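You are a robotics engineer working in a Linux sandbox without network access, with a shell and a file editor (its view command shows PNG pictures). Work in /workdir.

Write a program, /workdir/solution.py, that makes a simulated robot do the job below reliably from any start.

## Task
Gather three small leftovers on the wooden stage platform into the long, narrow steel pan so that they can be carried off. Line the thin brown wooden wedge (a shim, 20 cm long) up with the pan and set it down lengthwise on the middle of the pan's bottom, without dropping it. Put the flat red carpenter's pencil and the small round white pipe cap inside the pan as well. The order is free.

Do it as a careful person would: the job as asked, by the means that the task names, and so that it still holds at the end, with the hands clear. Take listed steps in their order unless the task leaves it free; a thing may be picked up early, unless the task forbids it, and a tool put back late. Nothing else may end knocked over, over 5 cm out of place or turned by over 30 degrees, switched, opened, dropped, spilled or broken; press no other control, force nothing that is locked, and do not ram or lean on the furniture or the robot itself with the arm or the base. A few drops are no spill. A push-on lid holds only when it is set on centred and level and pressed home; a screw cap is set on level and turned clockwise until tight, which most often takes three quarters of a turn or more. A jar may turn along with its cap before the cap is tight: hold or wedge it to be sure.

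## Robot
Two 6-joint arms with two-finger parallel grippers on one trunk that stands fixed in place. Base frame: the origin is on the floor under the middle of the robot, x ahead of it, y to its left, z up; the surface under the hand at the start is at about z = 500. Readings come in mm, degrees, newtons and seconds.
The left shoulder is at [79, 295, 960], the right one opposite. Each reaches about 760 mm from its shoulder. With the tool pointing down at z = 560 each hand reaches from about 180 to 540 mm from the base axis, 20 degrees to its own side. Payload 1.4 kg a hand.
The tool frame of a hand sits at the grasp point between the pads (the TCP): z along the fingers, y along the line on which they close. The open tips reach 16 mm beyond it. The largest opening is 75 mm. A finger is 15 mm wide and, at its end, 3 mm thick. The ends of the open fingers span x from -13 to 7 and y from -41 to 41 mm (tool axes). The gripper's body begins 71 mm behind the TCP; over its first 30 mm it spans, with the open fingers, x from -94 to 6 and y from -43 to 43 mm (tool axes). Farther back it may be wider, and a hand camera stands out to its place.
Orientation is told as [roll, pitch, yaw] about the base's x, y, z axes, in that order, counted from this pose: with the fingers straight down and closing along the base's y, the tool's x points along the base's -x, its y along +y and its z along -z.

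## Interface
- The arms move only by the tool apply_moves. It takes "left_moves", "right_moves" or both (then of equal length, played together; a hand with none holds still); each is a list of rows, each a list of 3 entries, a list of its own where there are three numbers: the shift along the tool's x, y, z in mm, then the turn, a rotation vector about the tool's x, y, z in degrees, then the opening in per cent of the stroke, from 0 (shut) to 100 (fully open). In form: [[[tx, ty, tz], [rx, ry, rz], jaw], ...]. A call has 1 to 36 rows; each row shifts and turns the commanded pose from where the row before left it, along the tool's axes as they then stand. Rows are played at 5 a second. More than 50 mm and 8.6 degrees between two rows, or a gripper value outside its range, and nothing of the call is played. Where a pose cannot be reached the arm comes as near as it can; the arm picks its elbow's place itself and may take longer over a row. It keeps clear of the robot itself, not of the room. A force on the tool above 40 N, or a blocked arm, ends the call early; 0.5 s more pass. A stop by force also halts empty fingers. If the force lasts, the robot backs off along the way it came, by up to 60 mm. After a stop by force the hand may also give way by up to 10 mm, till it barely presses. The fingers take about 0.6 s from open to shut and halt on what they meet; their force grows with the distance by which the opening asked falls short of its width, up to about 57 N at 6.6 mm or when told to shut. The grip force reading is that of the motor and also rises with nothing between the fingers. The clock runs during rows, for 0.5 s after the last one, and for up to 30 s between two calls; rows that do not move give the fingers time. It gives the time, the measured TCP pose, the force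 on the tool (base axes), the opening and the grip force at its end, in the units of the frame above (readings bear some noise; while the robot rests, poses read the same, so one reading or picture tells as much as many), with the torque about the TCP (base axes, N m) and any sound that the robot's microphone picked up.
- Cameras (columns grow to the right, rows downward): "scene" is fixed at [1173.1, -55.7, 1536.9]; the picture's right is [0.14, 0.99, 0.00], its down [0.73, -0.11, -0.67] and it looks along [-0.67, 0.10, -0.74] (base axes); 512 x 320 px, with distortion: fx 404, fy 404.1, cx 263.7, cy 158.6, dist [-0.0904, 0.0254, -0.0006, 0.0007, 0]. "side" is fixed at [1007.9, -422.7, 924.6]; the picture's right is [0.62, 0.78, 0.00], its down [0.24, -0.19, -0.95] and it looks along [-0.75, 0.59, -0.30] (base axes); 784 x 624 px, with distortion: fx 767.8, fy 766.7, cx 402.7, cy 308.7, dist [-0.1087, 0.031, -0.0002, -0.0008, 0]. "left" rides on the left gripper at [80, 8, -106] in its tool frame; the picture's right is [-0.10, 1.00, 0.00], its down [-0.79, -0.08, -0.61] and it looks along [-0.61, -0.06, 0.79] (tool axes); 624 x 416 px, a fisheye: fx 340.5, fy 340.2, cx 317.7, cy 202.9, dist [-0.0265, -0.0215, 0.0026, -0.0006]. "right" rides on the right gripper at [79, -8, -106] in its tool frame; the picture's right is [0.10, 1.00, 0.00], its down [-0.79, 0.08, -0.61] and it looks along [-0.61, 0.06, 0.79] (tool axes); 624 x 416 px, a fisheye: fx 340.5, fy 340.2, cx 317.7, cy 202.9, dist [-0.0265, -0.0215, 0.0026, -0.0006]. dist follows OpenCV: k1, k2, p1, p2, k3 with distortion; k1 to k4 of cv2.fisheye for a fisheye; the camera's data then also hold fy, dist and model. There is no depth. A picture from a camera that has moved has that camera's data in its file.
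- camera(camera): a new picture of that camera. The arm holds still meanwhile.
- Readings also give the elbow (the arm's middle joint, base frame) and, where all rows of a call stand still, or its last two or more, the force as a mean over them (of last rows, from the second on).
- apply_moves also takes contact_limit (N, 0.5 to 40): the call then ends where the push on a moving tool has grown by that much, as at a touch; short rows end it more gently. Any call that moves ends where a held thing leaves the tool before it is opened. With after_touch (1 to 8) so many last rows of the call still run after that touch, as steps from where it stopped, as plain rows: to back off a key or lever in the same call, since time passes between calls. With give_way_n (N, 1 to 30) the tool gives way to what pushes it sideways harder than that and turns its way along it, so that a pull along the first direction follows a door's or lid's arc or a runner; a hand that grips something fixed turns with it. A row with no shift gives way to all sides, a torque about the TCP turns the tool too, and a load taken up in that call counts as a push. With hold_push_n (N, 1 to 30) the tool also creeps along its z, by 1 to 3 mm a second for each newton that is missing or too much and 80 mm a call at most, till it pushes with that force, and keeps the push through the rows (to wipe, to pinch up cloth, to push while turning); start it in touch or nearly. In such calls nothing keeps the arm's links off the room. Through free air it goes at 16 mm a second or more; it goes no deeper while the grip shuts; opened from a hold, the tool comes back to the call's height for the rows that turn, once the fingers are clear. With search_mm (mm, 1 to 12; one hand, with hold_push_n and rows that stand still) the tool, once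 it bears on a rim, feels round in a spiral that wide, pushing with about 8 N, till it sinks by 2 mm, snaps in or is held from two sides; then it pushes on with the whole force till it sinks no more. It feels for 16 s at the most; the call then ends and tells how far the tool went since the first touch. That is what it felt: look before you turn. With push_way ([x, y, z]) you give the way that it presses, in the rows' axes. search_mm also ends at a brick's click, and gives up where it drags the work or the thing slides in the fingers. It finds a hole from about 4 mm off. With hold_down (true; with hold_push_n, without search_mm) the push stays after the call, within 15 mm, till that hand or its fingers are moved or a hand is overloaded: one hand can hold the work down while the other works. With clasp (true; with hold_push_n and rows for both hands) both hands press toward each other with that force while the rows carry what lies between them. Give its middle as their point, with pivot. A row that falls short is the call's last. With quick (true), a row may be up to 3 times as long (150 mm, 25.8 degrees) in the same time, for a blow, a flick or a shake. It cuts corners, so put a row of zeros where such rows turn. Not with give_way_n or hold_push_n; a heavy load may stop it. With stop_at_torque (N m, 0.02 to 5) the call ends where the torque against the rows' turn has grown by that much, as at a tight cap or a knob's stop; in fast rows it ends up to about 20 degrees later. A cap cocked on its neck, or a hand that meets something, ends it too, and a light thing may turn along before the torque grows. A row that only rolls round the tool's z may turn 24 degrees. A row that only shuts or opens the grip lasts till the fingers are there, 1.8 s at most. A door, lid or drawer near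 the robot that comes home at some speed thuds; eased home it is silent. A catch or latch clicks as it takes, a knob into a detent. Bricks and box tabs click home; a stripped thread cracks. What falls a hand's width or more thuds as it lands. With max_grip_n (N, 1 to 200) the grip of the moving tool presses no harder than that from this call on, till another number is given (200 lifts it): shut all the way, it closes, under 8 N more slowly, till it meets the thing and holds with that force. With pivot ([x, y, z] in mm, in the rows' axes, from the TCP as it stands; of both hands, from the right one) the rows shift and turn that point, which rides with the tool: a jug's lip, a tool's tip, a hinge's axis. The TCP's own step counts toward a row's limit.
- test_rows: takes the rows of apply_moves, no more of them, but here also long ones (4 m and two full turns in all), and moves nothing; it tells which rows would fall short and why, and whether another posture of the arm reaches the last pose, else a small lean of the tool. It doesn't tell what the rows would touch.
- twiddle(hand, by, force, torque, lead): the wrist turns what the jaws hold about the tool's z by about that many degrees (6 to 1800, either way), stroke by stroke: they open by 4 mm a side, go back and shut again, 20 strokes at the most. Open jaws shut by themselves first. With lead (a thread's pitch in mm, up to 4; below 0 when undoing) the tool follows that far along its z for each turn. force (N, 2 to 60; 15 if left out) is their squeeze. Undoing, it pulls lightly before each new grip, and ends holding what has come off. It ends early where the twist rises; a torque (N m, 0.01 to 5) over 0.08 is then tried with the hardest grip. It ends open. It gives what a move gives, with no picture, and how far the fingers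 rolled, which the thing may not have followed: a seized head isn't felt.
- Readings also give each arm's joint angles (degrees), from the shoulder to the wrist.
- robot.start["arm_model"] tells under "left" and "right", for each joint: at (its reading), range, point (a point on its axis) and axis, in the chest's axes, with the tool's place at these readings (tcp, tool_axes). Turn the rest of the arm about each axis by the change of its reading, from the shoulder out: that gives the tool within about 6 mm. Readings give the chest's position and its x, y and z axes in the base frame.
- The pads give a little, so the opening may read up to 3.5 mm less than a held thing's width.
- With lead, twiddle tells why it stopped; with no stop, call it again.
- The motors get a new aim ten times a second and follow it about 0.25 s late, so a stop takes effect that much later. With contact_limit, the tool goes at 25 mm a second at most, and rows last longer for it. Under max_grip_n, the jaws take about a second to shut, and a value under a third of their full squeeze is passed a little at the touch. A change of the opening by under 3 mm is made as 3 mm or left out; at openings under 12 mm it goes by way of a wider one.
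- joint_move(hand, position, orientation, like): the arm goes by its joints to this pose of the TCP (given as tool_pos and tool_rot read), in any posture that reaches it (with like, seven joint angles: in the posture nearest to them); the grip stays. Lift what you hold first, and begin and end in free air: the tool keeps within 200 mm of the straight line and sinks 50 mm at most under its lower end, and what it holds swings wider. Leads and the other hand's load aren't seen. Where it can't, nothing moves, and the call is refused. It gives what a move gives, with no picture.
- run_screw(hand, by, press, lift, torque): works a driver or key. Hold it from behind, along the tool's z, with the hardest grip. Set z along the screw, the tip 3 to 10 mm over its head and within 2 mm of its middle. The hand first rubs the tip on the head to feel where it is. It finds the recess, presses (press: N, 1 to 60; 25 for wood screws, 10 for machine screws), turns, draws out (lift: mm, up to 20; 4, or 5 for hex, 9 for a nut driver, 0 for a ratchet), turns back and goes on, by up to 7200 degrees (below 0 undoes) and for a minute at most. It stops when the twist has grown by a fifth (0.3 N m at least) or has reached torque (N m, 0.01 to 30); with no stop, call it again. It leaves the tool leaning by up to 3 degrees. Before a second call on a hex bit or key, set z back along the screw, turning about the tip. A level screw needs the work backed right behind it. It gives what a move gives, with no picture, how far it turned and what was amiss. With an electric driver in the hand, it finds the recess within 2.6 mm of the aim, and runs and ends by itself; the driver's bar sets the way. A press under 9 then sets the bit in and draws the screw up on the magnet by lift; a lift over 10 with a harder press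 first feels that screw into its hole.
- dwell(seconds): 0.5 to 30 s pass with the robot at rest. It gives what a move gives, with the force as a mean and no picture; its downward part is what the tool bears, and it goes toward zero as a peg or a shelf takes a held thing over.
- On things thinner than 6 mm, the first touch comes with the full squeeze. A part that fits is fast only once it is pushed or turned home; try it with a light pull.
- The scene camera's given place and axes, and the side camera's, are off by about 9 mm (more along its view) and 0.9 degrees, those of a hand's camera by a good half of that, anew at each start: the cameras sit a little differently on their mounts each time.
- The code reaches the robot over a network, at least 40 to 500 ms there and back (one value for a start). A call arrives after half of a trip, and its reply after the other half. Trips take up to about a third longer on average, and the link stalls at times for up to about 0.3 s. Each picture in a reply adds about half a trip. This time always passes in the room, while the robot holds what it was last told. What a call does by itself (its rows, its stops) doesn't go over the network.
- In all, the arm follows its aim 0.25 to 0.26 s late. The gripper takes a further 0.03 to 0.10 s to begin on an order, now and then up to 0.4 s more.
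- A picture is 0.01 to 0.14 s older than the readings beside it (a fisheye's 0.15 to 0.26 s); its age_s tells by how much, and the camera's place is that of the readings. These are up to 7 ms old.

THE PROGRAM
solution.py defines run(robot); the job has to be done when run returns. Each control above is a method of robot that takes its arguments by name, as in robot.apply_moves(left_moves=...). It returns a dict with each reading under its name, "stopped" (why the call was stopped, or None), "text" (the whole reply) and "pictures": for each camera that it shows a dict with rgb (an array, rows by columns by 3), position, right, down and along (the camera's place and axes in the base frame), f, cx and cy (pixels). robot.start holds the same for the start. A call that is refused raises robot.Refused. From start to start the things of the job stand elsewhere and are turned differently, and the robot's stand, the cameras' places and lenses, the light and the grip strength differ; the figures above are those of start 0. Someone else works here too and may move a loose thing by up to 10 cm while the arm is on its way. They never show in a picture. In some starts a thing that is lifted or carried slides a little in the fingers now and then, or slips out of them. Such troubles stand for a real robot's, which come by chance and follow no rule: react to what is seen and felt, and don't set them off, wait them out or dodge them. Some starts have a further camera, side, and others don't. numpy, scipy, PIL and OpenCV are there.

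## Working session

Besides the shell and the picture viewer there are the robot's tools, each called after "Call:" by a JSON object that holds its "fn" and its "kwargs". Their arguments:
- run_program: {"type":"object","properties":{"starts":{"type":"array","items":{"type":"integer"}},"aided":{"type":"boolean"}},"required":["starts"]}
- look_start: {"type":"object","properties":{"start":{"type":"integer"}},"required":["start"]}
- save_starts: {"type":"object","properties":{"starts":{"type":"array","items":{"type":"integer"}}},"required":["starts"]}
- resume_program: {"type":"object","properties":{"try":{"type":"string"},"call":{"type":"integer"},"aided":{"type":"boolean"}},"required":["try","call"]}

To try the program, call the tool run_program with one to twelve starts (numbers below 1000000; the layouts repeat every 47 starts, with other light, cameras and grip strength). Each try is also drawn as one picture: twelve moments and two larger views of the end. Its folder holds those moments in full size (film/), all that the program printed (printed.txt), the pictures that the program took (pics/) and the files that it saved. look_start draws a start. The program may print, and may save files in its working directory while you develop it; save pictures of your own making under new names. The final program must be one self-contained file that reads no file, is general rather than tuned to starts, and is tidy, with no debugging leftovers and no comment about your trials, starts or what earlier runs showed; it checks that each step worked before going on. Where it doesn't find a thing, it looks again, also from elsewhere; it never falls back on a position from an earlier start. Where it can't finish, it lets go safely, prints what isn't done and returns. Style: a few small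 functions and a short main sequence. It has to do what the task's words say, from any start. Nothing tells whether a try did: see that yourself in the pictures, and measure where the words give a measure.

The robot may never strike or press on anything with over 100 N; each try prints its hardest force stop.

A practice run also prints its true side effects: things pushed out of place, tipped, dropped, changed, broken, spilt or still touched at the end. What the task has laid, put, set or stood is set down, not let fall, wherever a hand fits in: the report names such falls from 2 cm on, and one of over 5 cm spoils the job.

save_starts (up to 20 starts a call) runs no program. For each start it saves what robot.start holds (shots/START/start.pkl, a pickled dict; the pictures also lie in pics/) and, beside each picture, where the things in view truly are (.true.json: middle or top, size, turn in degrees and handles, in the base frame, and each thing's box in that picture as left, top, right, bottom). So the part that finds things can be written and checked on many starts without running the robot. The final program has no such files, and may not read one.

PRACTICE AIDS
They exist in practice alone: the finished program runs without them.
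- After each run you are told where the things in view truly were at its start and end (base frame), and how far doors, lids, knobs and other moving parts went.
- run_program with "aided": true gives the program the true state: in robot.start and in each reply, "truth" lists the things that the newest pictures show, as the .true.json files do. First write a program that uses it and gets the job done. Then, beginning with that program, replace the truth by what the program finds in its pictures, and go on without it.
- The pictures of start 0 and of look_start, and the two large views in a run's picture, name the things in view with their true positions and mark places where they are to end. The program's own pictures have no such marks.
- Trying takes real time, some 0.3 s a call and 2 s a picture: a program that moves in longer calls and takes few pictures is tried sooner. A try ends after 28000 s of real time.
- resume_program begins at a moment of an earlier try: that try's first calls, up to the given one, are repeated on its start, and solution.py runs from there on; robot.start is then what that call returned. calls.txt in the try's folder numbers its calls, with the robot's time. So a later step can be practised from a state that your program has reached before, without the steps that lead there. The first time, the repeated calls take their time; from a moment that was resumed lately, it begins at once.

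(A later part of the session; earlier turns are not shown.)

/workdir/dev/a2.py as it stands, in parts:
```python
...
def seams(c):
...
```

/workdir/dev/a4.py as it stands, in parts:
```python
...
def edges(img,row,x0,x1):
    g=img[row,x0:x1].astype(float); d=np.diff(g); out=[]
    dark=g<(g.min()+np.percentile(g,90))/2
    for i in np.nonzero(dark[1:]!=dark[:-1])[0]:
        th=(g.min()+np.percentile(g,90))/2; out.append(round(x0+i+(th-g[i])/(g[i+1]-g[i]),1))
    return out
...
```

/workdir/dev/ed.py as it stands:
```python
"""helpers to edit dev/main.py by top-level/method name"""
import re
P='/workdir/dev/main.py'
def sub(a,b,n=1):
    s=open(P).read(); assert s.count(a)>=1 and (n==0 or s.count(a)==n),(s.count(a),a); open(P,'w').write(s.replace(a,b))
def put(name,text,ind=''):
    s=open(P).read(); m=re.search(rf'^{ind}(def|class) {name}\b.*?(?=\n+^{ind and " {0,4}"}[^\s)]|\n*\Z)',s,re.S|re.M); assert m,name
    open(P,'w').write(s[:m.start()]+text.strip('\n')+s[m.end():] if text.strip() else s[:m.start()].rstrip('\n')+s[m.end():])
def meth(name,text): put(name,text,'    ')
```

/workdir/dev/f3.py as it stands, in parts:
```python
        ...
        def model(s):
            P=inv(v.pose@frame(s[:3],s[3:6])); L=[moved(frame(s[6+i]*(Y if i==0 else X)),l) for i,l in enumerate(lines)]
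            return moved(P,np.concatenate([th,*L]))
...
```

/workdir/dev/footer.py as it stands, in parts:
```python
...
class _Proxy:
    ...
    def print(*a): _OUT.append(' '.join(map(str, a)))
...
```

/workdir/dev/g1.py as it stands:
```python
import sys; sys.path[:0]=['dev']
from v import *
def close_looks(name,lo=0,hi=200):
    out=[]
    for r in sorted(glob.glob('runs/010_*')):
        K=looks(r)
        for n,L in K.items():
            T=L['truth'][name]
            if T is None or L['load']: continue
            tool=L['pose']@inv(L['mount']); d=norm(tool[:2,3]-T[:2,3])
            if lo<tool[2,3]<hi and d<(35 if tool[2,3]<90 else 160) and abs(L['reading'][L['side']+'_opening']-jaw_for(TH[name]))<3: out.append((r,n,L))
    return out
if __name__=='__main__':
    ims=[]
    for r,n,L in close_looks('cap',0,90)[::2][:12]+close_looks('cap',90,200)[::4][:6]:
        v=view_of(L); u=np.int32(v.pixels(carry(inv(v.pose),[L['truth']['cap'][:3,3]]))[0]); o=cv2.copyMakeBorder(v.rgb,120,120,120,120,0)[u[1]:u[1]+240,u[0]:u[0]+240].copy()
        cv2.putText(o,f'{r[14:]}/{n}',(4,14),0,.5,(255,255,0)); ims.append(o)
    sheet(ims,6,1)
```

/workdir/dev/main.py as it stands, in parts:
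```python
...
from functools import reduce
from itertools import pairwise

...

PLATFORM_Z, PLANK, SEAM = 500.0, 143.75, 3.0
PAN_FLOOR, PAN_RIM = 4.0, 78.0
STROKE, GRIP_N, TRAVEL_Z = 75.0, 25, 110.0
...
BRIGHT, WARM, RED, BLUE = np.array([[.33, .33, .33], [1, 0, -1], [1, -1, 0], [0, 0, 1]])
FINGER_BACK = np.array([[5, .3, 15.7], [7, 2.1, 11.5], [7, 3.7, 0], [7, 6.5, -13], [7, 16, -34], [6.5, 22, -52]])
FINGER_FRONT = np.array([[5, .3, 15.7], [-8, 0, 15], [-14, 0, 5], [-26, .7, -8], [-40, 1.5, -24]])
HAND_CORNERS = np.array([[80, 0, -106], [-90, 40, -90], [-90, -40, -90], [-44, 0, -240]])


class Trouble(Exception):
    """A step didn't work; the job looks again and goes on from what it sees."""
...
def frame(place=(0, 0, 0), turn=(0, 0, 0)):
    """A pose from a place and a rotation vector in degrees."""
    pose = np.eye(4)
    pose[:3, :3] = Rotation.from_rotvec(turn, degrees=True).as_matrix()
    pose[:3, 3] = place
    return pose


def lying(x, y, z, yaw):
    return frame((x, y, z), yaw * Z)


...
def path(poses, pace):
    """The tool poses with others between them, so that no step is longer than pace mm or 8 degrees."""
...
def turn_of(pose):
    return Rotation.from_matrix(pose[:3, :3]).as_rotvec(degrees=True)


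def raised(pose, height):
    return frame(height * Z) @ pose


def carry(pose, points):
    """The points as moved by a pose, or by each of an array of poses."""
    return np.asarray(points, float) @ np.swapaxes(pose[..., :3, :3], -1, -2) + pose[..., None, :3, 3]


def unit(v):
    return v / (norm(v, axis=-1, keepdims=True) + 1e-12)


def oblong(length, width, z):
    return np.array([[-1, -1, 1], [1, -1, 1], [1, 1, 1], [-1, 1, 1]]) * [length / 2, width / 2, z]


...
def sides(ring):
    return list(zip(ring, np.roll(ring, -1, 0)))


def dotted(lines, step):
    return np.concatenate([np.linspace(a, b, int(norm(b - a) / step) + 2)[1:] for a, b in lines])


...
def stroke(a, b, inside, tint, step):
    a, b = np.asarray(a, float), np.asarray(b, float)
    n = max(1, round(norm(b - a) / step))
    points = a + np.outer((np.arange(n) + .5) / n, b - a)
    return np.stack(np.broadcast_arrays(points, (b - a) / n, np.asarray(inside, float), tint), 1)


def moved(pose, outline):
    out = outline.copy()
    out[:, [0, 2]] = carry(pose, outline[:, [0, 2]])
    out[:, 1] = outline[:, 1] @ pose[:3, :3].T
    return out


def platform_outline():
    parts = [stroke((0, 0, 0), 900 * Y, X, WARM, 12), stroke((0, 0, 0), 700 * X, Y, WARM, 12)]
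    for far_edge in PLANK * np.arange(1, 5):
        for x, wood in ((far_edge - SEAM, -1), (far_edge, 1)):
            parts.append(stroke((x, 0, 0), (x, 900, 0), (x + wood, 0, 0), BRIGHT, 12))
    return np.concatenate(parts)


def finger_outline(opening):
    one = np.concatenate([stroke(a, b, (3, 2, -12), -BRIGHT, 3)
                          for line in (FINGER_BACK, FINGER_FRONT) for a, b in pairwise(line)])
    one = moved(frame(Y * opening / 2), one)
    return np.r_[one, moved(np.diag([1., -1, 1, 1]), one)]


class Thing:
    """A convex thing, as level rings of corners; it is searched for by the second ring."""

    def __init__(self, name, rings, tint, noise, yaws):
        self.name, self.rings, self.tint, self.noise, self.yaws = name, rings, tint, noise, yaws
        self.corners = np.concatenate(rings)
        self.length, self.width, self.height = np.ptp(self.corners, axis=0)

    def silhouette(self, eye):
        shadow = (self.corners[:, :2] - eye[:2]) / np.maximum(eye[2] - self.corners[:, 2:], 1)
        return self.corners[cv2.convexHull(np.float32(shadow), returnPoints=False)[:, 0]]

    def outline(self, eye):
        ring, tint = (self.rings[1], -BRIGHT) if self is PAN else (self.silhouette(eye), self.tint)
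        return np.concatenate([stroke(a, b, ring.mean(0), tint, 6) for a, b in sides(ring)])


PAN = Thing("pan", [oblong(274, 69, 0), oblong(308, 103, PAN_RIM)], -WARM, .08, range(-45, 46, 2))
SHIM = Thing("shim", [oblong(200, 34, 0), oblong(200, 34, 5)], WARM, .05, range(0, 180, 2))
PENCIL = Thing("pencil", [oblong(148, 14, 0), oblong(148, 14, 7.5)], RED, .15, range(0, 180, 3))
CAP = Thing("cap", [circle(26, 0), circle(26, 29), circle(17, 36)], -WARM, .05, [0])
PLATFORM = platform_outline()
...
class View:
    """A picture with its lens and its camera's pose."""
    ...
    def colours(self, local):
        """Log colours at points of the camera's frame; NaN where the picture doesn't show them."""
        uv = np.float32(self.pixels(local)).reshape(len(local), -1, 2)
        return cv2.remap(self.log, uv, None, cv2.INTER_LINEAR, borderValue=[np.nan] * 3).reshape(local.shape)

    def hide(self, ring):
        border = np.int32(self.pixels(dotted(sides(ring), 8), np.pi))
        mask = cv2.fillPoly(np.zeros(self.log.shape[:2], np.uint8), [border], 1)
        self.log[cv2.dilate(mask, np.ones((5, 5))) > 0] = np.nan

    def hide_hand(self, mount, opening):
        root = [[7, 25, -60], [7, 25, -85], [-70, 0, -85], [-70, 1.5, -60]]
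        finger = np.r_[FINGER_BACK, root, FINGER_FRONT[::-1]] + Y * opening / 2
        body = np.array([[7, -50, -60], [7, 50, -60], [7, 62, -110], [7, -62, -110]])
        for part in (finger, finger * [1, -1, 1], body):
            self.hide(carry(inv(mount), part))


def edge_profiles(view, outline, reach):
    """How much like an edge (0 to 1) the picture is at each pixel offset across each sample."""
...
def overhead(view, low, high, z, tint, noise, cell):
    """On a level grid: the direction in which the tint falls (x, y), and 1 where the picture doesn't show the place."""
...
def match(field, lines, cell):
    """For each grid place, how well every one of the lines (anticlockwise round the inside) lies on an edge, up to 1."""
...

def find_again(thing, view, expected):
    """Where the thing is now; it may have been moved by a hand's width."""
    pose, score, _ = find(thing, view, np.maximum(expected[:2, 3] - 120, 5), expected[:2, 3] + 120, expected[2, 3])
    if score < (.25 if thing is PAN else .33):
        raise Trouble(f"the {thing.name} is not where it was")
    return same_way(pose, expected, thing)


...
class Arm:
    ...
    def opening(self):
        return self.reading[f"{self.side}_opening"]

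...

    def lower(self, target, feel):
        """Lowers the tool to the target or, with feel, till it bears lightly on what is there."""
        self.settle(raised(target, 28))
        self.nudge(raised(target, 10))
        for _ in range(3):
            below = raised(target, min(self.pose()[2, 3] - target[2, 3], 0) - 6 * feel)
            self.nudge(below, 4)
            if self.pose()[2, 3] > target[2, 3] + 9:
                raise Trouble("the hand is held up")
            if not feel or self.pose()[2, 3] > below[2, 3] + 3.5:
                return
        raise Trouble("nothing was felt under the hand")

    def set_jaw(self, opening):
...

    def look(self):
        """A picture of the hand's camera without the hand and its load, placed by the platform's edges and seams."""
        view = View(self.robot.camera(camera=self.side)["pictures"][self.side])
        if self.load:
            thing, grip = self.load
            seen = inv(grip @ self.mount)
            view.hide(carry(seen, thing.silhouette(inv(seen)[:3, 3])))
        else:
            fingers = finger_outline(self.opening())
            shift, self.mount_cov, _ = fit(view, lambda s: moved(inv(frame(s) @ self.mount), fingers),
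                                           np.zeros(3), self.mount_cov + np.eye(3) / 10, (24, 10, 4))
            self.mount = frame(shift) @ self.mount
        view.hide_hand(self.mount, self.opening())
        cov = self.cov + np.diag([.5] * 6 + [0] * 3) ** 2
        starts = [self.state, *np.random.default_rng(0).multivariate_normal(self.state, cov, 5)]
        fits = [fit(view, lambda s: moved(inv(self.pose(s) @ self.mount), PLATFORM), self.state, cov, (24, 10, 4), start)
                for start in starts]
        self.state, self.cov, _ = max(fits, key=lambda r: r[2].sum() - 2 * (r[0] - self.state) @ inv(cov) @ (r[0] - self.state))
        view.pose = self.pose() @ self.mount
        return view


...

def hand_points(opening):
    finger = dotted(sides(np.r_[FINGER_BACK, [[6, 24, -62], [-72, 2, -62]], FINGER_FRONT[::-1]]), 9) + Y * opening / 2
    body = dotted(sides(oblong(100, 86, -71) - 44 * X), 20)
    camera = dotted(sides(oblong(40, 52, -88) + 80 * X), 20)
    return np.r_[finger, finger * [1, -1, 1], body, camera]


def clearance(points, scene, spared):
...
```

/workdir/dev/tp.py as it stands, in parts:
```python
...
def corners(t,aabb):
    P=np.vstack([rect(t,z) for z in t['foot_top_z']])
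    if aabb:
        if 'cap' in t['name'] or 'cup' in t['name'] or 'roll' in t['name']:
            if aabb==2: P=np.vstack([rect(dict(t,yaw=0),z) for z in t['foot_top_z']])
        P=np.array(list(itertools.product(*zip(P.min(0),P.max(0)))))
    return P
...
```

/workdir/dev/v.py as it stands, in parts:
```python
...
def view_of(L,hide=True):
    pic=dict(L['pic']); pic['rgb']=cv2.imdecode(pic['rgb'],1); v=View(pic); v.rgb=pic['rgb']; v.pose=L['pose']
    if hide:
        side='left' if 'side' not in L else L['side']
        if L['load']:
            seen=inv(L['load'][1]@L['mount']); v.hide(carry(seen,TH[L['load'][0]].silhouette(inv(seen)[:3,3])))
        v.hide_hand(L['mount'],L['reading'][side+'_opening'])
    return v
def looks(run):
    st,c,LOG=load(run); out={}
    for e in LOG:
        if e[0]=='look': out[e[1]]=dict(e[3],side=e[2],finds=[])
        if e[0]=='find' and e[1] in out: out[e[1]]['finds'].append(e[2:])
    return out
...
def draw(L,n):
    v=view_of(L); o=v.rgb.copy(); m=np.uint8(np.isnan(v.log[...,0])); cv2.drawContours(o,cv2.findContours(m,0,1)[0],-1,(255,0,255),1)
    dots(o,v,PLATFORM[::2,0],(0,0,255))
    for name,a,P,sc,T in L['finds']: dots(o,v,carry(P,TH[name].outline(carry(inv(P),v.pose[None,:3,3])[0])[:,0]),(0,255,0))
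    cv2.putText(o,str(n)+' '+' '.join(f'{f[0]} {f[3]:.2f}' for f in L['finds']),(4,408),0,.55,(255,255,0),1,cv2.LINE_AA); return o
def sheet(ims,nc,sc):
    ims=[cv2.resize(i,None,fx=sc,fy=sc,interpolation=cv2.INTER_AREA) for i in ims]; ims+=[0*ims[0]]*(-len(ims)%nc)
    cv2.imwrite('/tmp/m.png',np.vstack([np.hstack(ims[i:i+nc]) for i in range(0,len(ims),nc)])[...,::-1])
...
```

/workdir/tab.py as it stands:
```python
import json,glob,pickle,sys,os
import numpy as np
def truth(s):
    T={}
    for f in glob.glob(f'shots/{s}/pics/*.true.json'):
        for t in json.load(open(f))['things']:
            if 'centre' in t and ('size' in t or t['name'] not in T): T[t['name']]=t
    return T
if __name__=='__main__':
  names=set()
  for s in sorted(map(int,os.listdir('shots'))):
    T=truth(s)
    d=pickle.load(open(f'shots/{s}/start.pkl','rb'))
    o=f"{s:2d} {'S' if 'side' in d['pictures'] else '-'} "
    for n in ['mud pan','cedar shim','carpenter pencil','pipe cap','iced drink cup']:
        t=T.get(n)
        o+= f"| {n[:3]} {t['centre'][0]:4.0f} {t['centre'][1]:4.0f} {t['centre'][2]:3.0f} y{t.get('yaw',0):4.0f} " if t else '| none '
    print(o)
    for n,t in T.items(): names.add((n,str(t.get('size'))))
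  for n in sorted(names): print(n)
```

```bash
cd /workdir && export OMP_NUM_THREADS=1 OPENBLAS_NUM_THREADS=1 && cat >> dev/g1.py <<'E'
_cl=close_looks
def close_looks(name,lo=0,hi=200):
    if name!='pan': return _cl(name,lo,hi)
    out=[]
    for r in sorted(glob.glob('runs/010_*')):
        for n,L in looks(r).items():
            T=L['truth']['pan']; tool=L['pose']@inv(L['mount'])
            if L['load'] and T is not None and abs((inv(T)@tool)[1,3])<25 and (L['load'][0]=='shim')==(lo==0): out.append((r,n,L))
    return out
E
time python dev/g2.py "[('pan',t,1,(24,12,8),(8,8,2)) for t in (-BRIGHT,-BRIGHT-WARM,-BRIGHT/2-WARM/2,-BRIGHT/2-WARM)]"
python - <<'E'
import sys; sys.path[:0]=['dev']
from g1 import *
C=close_looks('pan',0)[:6]+close_looks('pan',90)[:6]; sheet([draw(L,f'{r[14:]}/{n}') for r,n,L in C],4,.7)
E
```

```text
pan [-0.33 -0.33 -0.33] 1 90 15 share [0.6  0.72 0.73 0.75] 0.80 2/18 1/39 2/69 3/18 capt 0.96 false [0.48 0.53 0.58] err [-0.07 -3.89]
pan [-0.33 -0.33 -0.33] 1 200 24 share [0.74 0.76 0.76 0.76] 0.84 1/89 3/127 3/68 9/99 capt 1.00 false [0.52 0.55 0.57] err [-0.03 -7.76]
pan [-1.33 -0.33  0.67] 1 90 15 share [0.7  0.7  0.7  0.76] 0.80 1/39 2/18 3/18 2/94 capt 0.93 false [0.36 0.37 0.7 ] err [-0.22 -4.46]
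pan [-1.33 -0.33  0.67] 1 200 24 share [0.74 0.75 0.75 0.76] 0.83 1/89 3/127 3/68 3/63 capt 0.99 false [0.53 0.54 0.55] err [-0.03 -7.72]
pan [-0.67 -0.17  0.33] 1 90 15 share [0.57 0.58 0.61 0.65] 0.71 3/18 2/18 1/39 2/69 capt 0.96 false [0.24 0.26 0.56] err [-0.07 -4.39]
pan [-0.67 -0.17  0.33] 1 200 24 share [0.6  0.61 0.62 0.62] 0.72 1/89 3/127 3/68 3/63 capt 1.00 false [0.43 0.44 0.47] err [-0.03 -7.72]
pan [-1.17 -0.17  0.83] 1 90 15 share [0.61 0.63 0.65 0.65] 0.71 1/39 2/18 3/18 8/18 capt 1.00 false [0.25 0.26 0.3 ] err [-0.07 -2.  ]
pan [-1.17 -0.17  0.83] 1 200 24 share [0.62 0.62 0.63 0.63] 0.70 3/99 3/68 3/63 1/89 capt 1.00 false [0.49 0.49 0.49] err [-0.03 -7.68]
real	1m35.451s
user	2m37.385s
sys	0m0.827s
```

View /tmp/m.png

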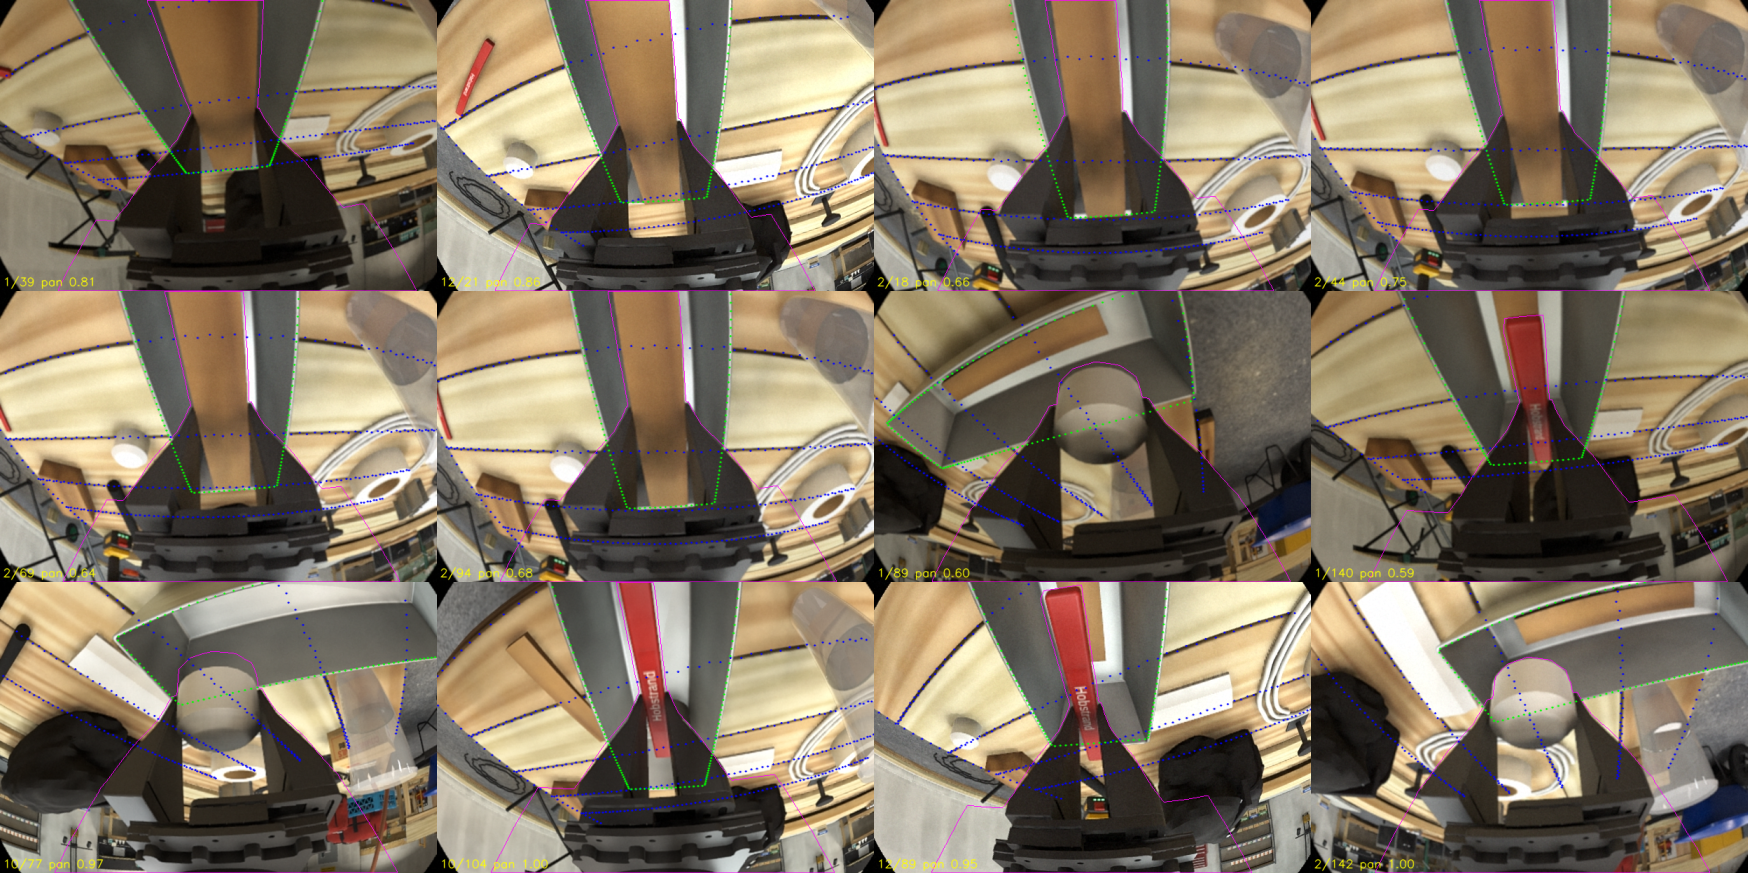

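```bash
cd /workdir && python - <<'E'
import sys; sys.path.insert(0,'dev')
from ed import *
sub("PLATFORM_Z, PLANK, SEAM = 500.0, 143.75, 3.0","PLATFORM_Z, SEAMS, SEAM_WIDTH = 500.0, 140.5 + 143.75 * np.arange(4), 3.0")
sub("HAND_CORNERS = np.array([[80, 0, -106], [-90, 40, -90], [-90, -40, -90], [-44, 0, -240]])",
"""HAND_CORNERS = np.array([[80, 0, -106], [-90, 40, -90], [-90, -40, -90], [-44, 0, -240]])
LOOKOUTS = {"right": [(45, 130, 340, 0, 8, 0)], "left": [(120, 390, 340, 0, 12, -90), (50, 400, 340, 0, 9, 0)]}""")
put("platform_outline",'''
def platform_outline():
    parts = [stroke((0, 0, 0), 900 * Y, X, BRIGHT, 12), stroke((0, 0, 0), 700 * X, Y, BRIGHT, 12)]
    for seam, wood in product(SEAMS, (-1, 1)):
        x = seam + wood * SEAM_WIDTH / 2
        parts.append(stroke((x, 0, 0), (x, 900, 0), (x + wood, 0, 0), BRIGHT, 12))
    return np.concatenate(parts)
''')
sub("from itertools import pairwise","from itertools import pairwise, product")
put("Thing",'''
class Thing:
    """A convex thing, as level rings of corners. It is known by the outline of its top, in which a tint is stronger."""

    def __init__(self, name, rings, tint, noise, yaws):
        self.name, self.rings, self.tint, self.noise, self.yaws = name, rings, tint, noise, yaws
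        self.corners = np.concatenate(rings)
        self.length, self.width, self.height = np.ptp(self.corners, axis=0)

    def outline(self, eye):
        ring = silhouette(np.concatenate(self.rings[1:]), eye)
        return np.concatenate([stroke(a, b, ring.mean(0), self.tint, 6) for a, b in sides(ring)])
''')
sub('''def dotted(lines, step):''','''def silhouette(corners, eye):
    shadow = (corners[:, :2] - eye[:2]) / np.maximum(eye[2] - corners[:, 2:], 1)
    return corners[cv2.convexHull(np.float32(shadow), returnPoints=False)[:, 0]]


def dotted(lines, step):''')
sub('''oblong(308, 103, PAN_RIM)], -WARM, .08,''','''oblong(308, 103, PAN_RIM)], -WARM - BRIGHT / 2, .12,''')
sub('''oblong(148, 14, 7.5)], RED, .15,''','''oblong(148, 14, 7.5)], RED / 2, .1,''')
sub('''    def hide_hand(self, mount, opening):''','''    def hide_walls(self, pan):
        for low, high in zip(*map(sides, PAN.rings)):
            self.hide(carry(inv(self.pose) @ pan, [*low, *high[::-1]]))

    def hide_hand(self, mount, opening):''')
put("fit",'''
def fit(view, model, prior, cov, reaches, state):
    """Lays model(state), an outline in the camera's frame, on the picture's edges, searching each reach in turn.

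    Returns the state, its covariance, and for each sample that the picture shows how strong an edge it lies on.
    """
    stiffness = inv(cov)
    for reach in reaches:
        normal, offsets, strength, shown = edge_profiles(view, model(state), reach + 2)
        jac = np.stack([np.sum(normal * unit(model(state + nudge)[:, 0]), 1) * view.focal[0] * 100
                        for nudge in np.eye(len(state)) / 100], 1)
        step, rows = np.zeros(len(state)), np.arange(len(jac))
        for window in np.geomspace(reach, reach / 5, 7):
            near = np.exp(-.5 * ((offsets - (jac @ step)[:, None]) / (window + 1.5)) ** 2)
            best = np.argmax(strength * near, 1).clip(1, len(offsets) - 2)
            before, peak, after = (strength[rows, best + k] for k in (-1, 0, 1))
            target = offsets[best] + np.clip((before - after) / np.minimum(before - 2 * peak + after, -1e-6), -1, 1) / 4
            for _ in range(2):
                weight = (peak / (1 + ((target - jac @ step) / window) ** 2)) ** 2 / (2 * window)
                hessian = stiffness + jac.T @ (jac * weight[:, None])
                step = np.linalg.solve(hessian, jac.T @ (weight * target) + stiffness @ (prior - state))
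        state = state + step
    return state, inv(hessian), (peak * (abs(target - jac @ step) < 2 * window))[shown]


def best_fit(view, model, prior, cov, reaches, caution):
    """The best of several fits that begin near the prior; caution is the price of straying from it."""
    starts = [prior, *np.random.default_rng(0).multivariate_normal(prior, cov, 7)]
    return max((fit(view, model, prior, cov, reaches, start) for start in starts),
               key=lambda found: found[2].sum() - caution * (found[0] - prior) @ inv(cov) @ (found[0] - prior))
''')
put("refine",'''
def refine(thing, view, pose):
    """The pose fitted to the thing's outline in the picture, and how well that outline lies on edges, up to 1."""
    seen = inv(view.pose) @ pose
    outline = thing.outline(inv(seen)[:3, 3])
    (x, y, yaw), _, edges = best_fit(view, lambda s: moved(seen @ lying(s[0], s[1], 0, s[2]), outline),
                                     np.zeros(3), np.diag([8, 8, 2]) ** 2, (24, 12, 8), .3)
    return pose @ lying(x, y, 0, yaw), edges.sum() / max(len(edges), len(outline) / 3)
''')
put("find",'''
def find(thing, views):
    """The pose on the platform in which the views together show the thing best, and a score up to 1."""
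    cell = 4 if thing is PAN else 2.5
    margin = int(thing.length / 2 / cell + 8)
    fields = np.array([overhead(view, np.full(2, -margin * cell), np.array([440, 560]) + margin * cell,
                                thing.rings[1][0, 2], thing.tint, thing.noise, cell) for view in views])
    if thing is not PAN:
        fields[:, :margin + 1] = fields[:, :, :margin + 1] = Z
    hidden = fields[..., 2:]
    field = np.dstack([fields[..., :2].sum(0) / (1 - hidden).sum(0).clip(1), hidden.min(0)])
    scores = np.array([match(field, sides(carry(frame(turn=yaw * Z), thing.rings[1])), cell)
                       for yaw in thing.yaws])[:, margin:-margin, margin:-margin]
    k, i, j = np.unravel_index(scores.argmax(), scores.shape)
    return lying(i * cell, j * cell, 0, thing.yaws[k]), scores.max()
''')
put("find_again","")
put("follow",'''
def follow(thing, arm, scene, least):
    """Corrects the thing's pose by a picture from close by, in which a long thing's ends may be out of sight."""
    view = arm.look()
    if thing is not PAN:
        view.hide_walls(scene[PAN])
    pose, score = refine(thing, view, scene[thing])
    if score < least:
        raise Trouble(f"the {thing.name} is not where it was")
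    scene[thing] = pose
''')
meth("play",'''
    def play(self, steps, **options):
        """Plays steps of the tool and keeps track of the commanded pose, which the soft joints trail."""
        for first in range(0, len(steps), 36):
            part = steps[first:first + 36]
            rows = [[step[:3, 3].tolist(), turn_of(step).tolist(), 100 * self.jaw / STROKE] for step in part]
            self.reading = self.robot.apply_moves(**{f"{self.side}_moves": rows}, max_grip_n=GRIP_N, **options)
            stopped = self.reading["stopped"] or "out of reach" in self.reading["text"] and "the arm fell short"
            self.aim = self.pose(np.zeros(9)) if stopped or options else reduce(np.matmul, part, self.aim)
            if stopped:
                raise Trouble(stopped)
''')
meth("settle","")
meth("lower",'''
    def lower(self, target, feel):
        """Lowers the tool to the target or, with feel, from just above it till it bears lightly on what is there."""
        for height in (90, 70, 50, 32, 16) + (() if feel else (0,)):
            if self.pose()[2, 3] > target[2, 3] + height + 4:
                self.nudge(raised(target, height))
                if norm(self.pose()[:3, 3] - raised(target, height)[:3, 3]) > 14:
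                    raise Trouble("the hand is held up")
        if feel:
            self.play([np.eye(4)] * 10, hold_push_n=2, push_way=(-self.pose()[2, :3]).tolist())
        if abs(self.pose()[2, 3] - target[2, 3]) > 13:
            raise Trouble("the hand has not come down as it should")
''')
meth("look",'''
    def look(self):
        """A picture of the hand's camera without the hand and its load, placed by the platform's edges and seams."""
        view = View(self.robot.camera(camera=self.side)["pictures"][self.side])
        if self.load:
            thing, grip = self.load
            seen = inv(grip @ self.mount)
            view.hide(carry(seen, silhouette(thing.corners, inv(seen)[:3, 3])))
        else:
            fingers = finger_outline(self.opening())
            shift, self.mount_cov, _ = fit(view, lambda s: moved(inv(frame(s) @ self.mount), fingers),
                                           np.zeros(3), self.mount_cov + np.eye(3) / 10, (24, 10, 4), np.zeros(3))
            self.mount = frame(shift) @ self.mount
        view.hide_hand(self.mount, self.opening())
        self.state, self.cov, _ = best_fit(view, lambda s: moved(inv(self.pose(s) @ self.mount), PLATFORM),
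                                           self.state, self.cov + np.diag([.5] * 6 + [0] * 3) ** 2, (24, 10, 4), 1.2)
        view.pose = self.pose() @ self.mount
        return view
''')
put("hand_points",'''
def hand_points(opening):
    finger = dotted(sides(np.r_[FINGER_BACK, [[-94, 22, -49], [-58, 10, -40]], FINGER_FRONT[::-1]]), 9) + Y * opening / 2
    body = dotted(sides(oblong(100, 86, -71) - 44 * X), 20)
    camera = dotted(sides(oblong(30, 40, -104) + 88 * X), 20)
    return np.r_[finger, finger * [1, -1, 1], body, camera]
''')
E
python - <<'E'
import sys; sys.path.insert(0,'.')
from tab import truth
T=truth(16); c=T['iced drink cup']['centre']
for n,t in T.items(): print(n,[round(a-b) for a,b in zip(t['centre'],(c[0]-96.75,c[1]-570,500))],t.get('size'),t.get('yaw'))
E
```

```text
cedar shim [194, 293, 4] [200.0, 34.0, 9.0] 3.0
carpenter pencil [64, 83, 4] [168.0, 14.0, 8.0] -30.0
mud pan [117, 389, 39] [310.0, 105.0, 78.0] 180.0
pipe cap [351, 256, 18] [52.0, 52.0, 36.0] 109.0
drink cup lid [97, 570, 163] [96.0, 96.0, 6.0] 160.0
iced drink cup [97, 570, 80] [92.0, 90.0, 160.0] 160.0
```

```bash
cd /workdir && cat > /tmp/o.py <<'E'
import sys; sys.path[:0]=['dev']
from f1 import *
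ims=[]
for r in ('16','22','19'):
    K=looks(r); g=np.stack(np.meshgrid(np.arange(-20,560.),np.arange(-20,560.),[0],indexing='ij'),-1)[:,:,0]
    C=np.array([view_of(K[n]).colours(carry(inv(K[n]['pose']),g)) for n in (2,4,8)]); o=np.uint8(np.nan_to_num(np.exp(np.nanmean(C,0))-12).clip(0,255)).copy()
    for k in range(0,560,50): cv2.putText(o,str(k),(0,k+24),0,.4,(0,0,255)); cv2.putText(o,str(k),(k+12,10),0,.4,(0,0,255)); o[k+20,::6]=o[::6,k+20]=(0,0,255)
    ims.append(o)
sheet(ims,3,1)
E
python /tmp/o.py 2>&1 | grep -v -i warn | head
```

```text
  C=np.array([view_of(K[n]).colours(carry(inv(K[n]['pose']),g)) for n in (2,4,8)]); o=np.uint8(np.nan_to_num(np.exp(np.nanmean(C,0))-12).clip(0,255)).copy()
```

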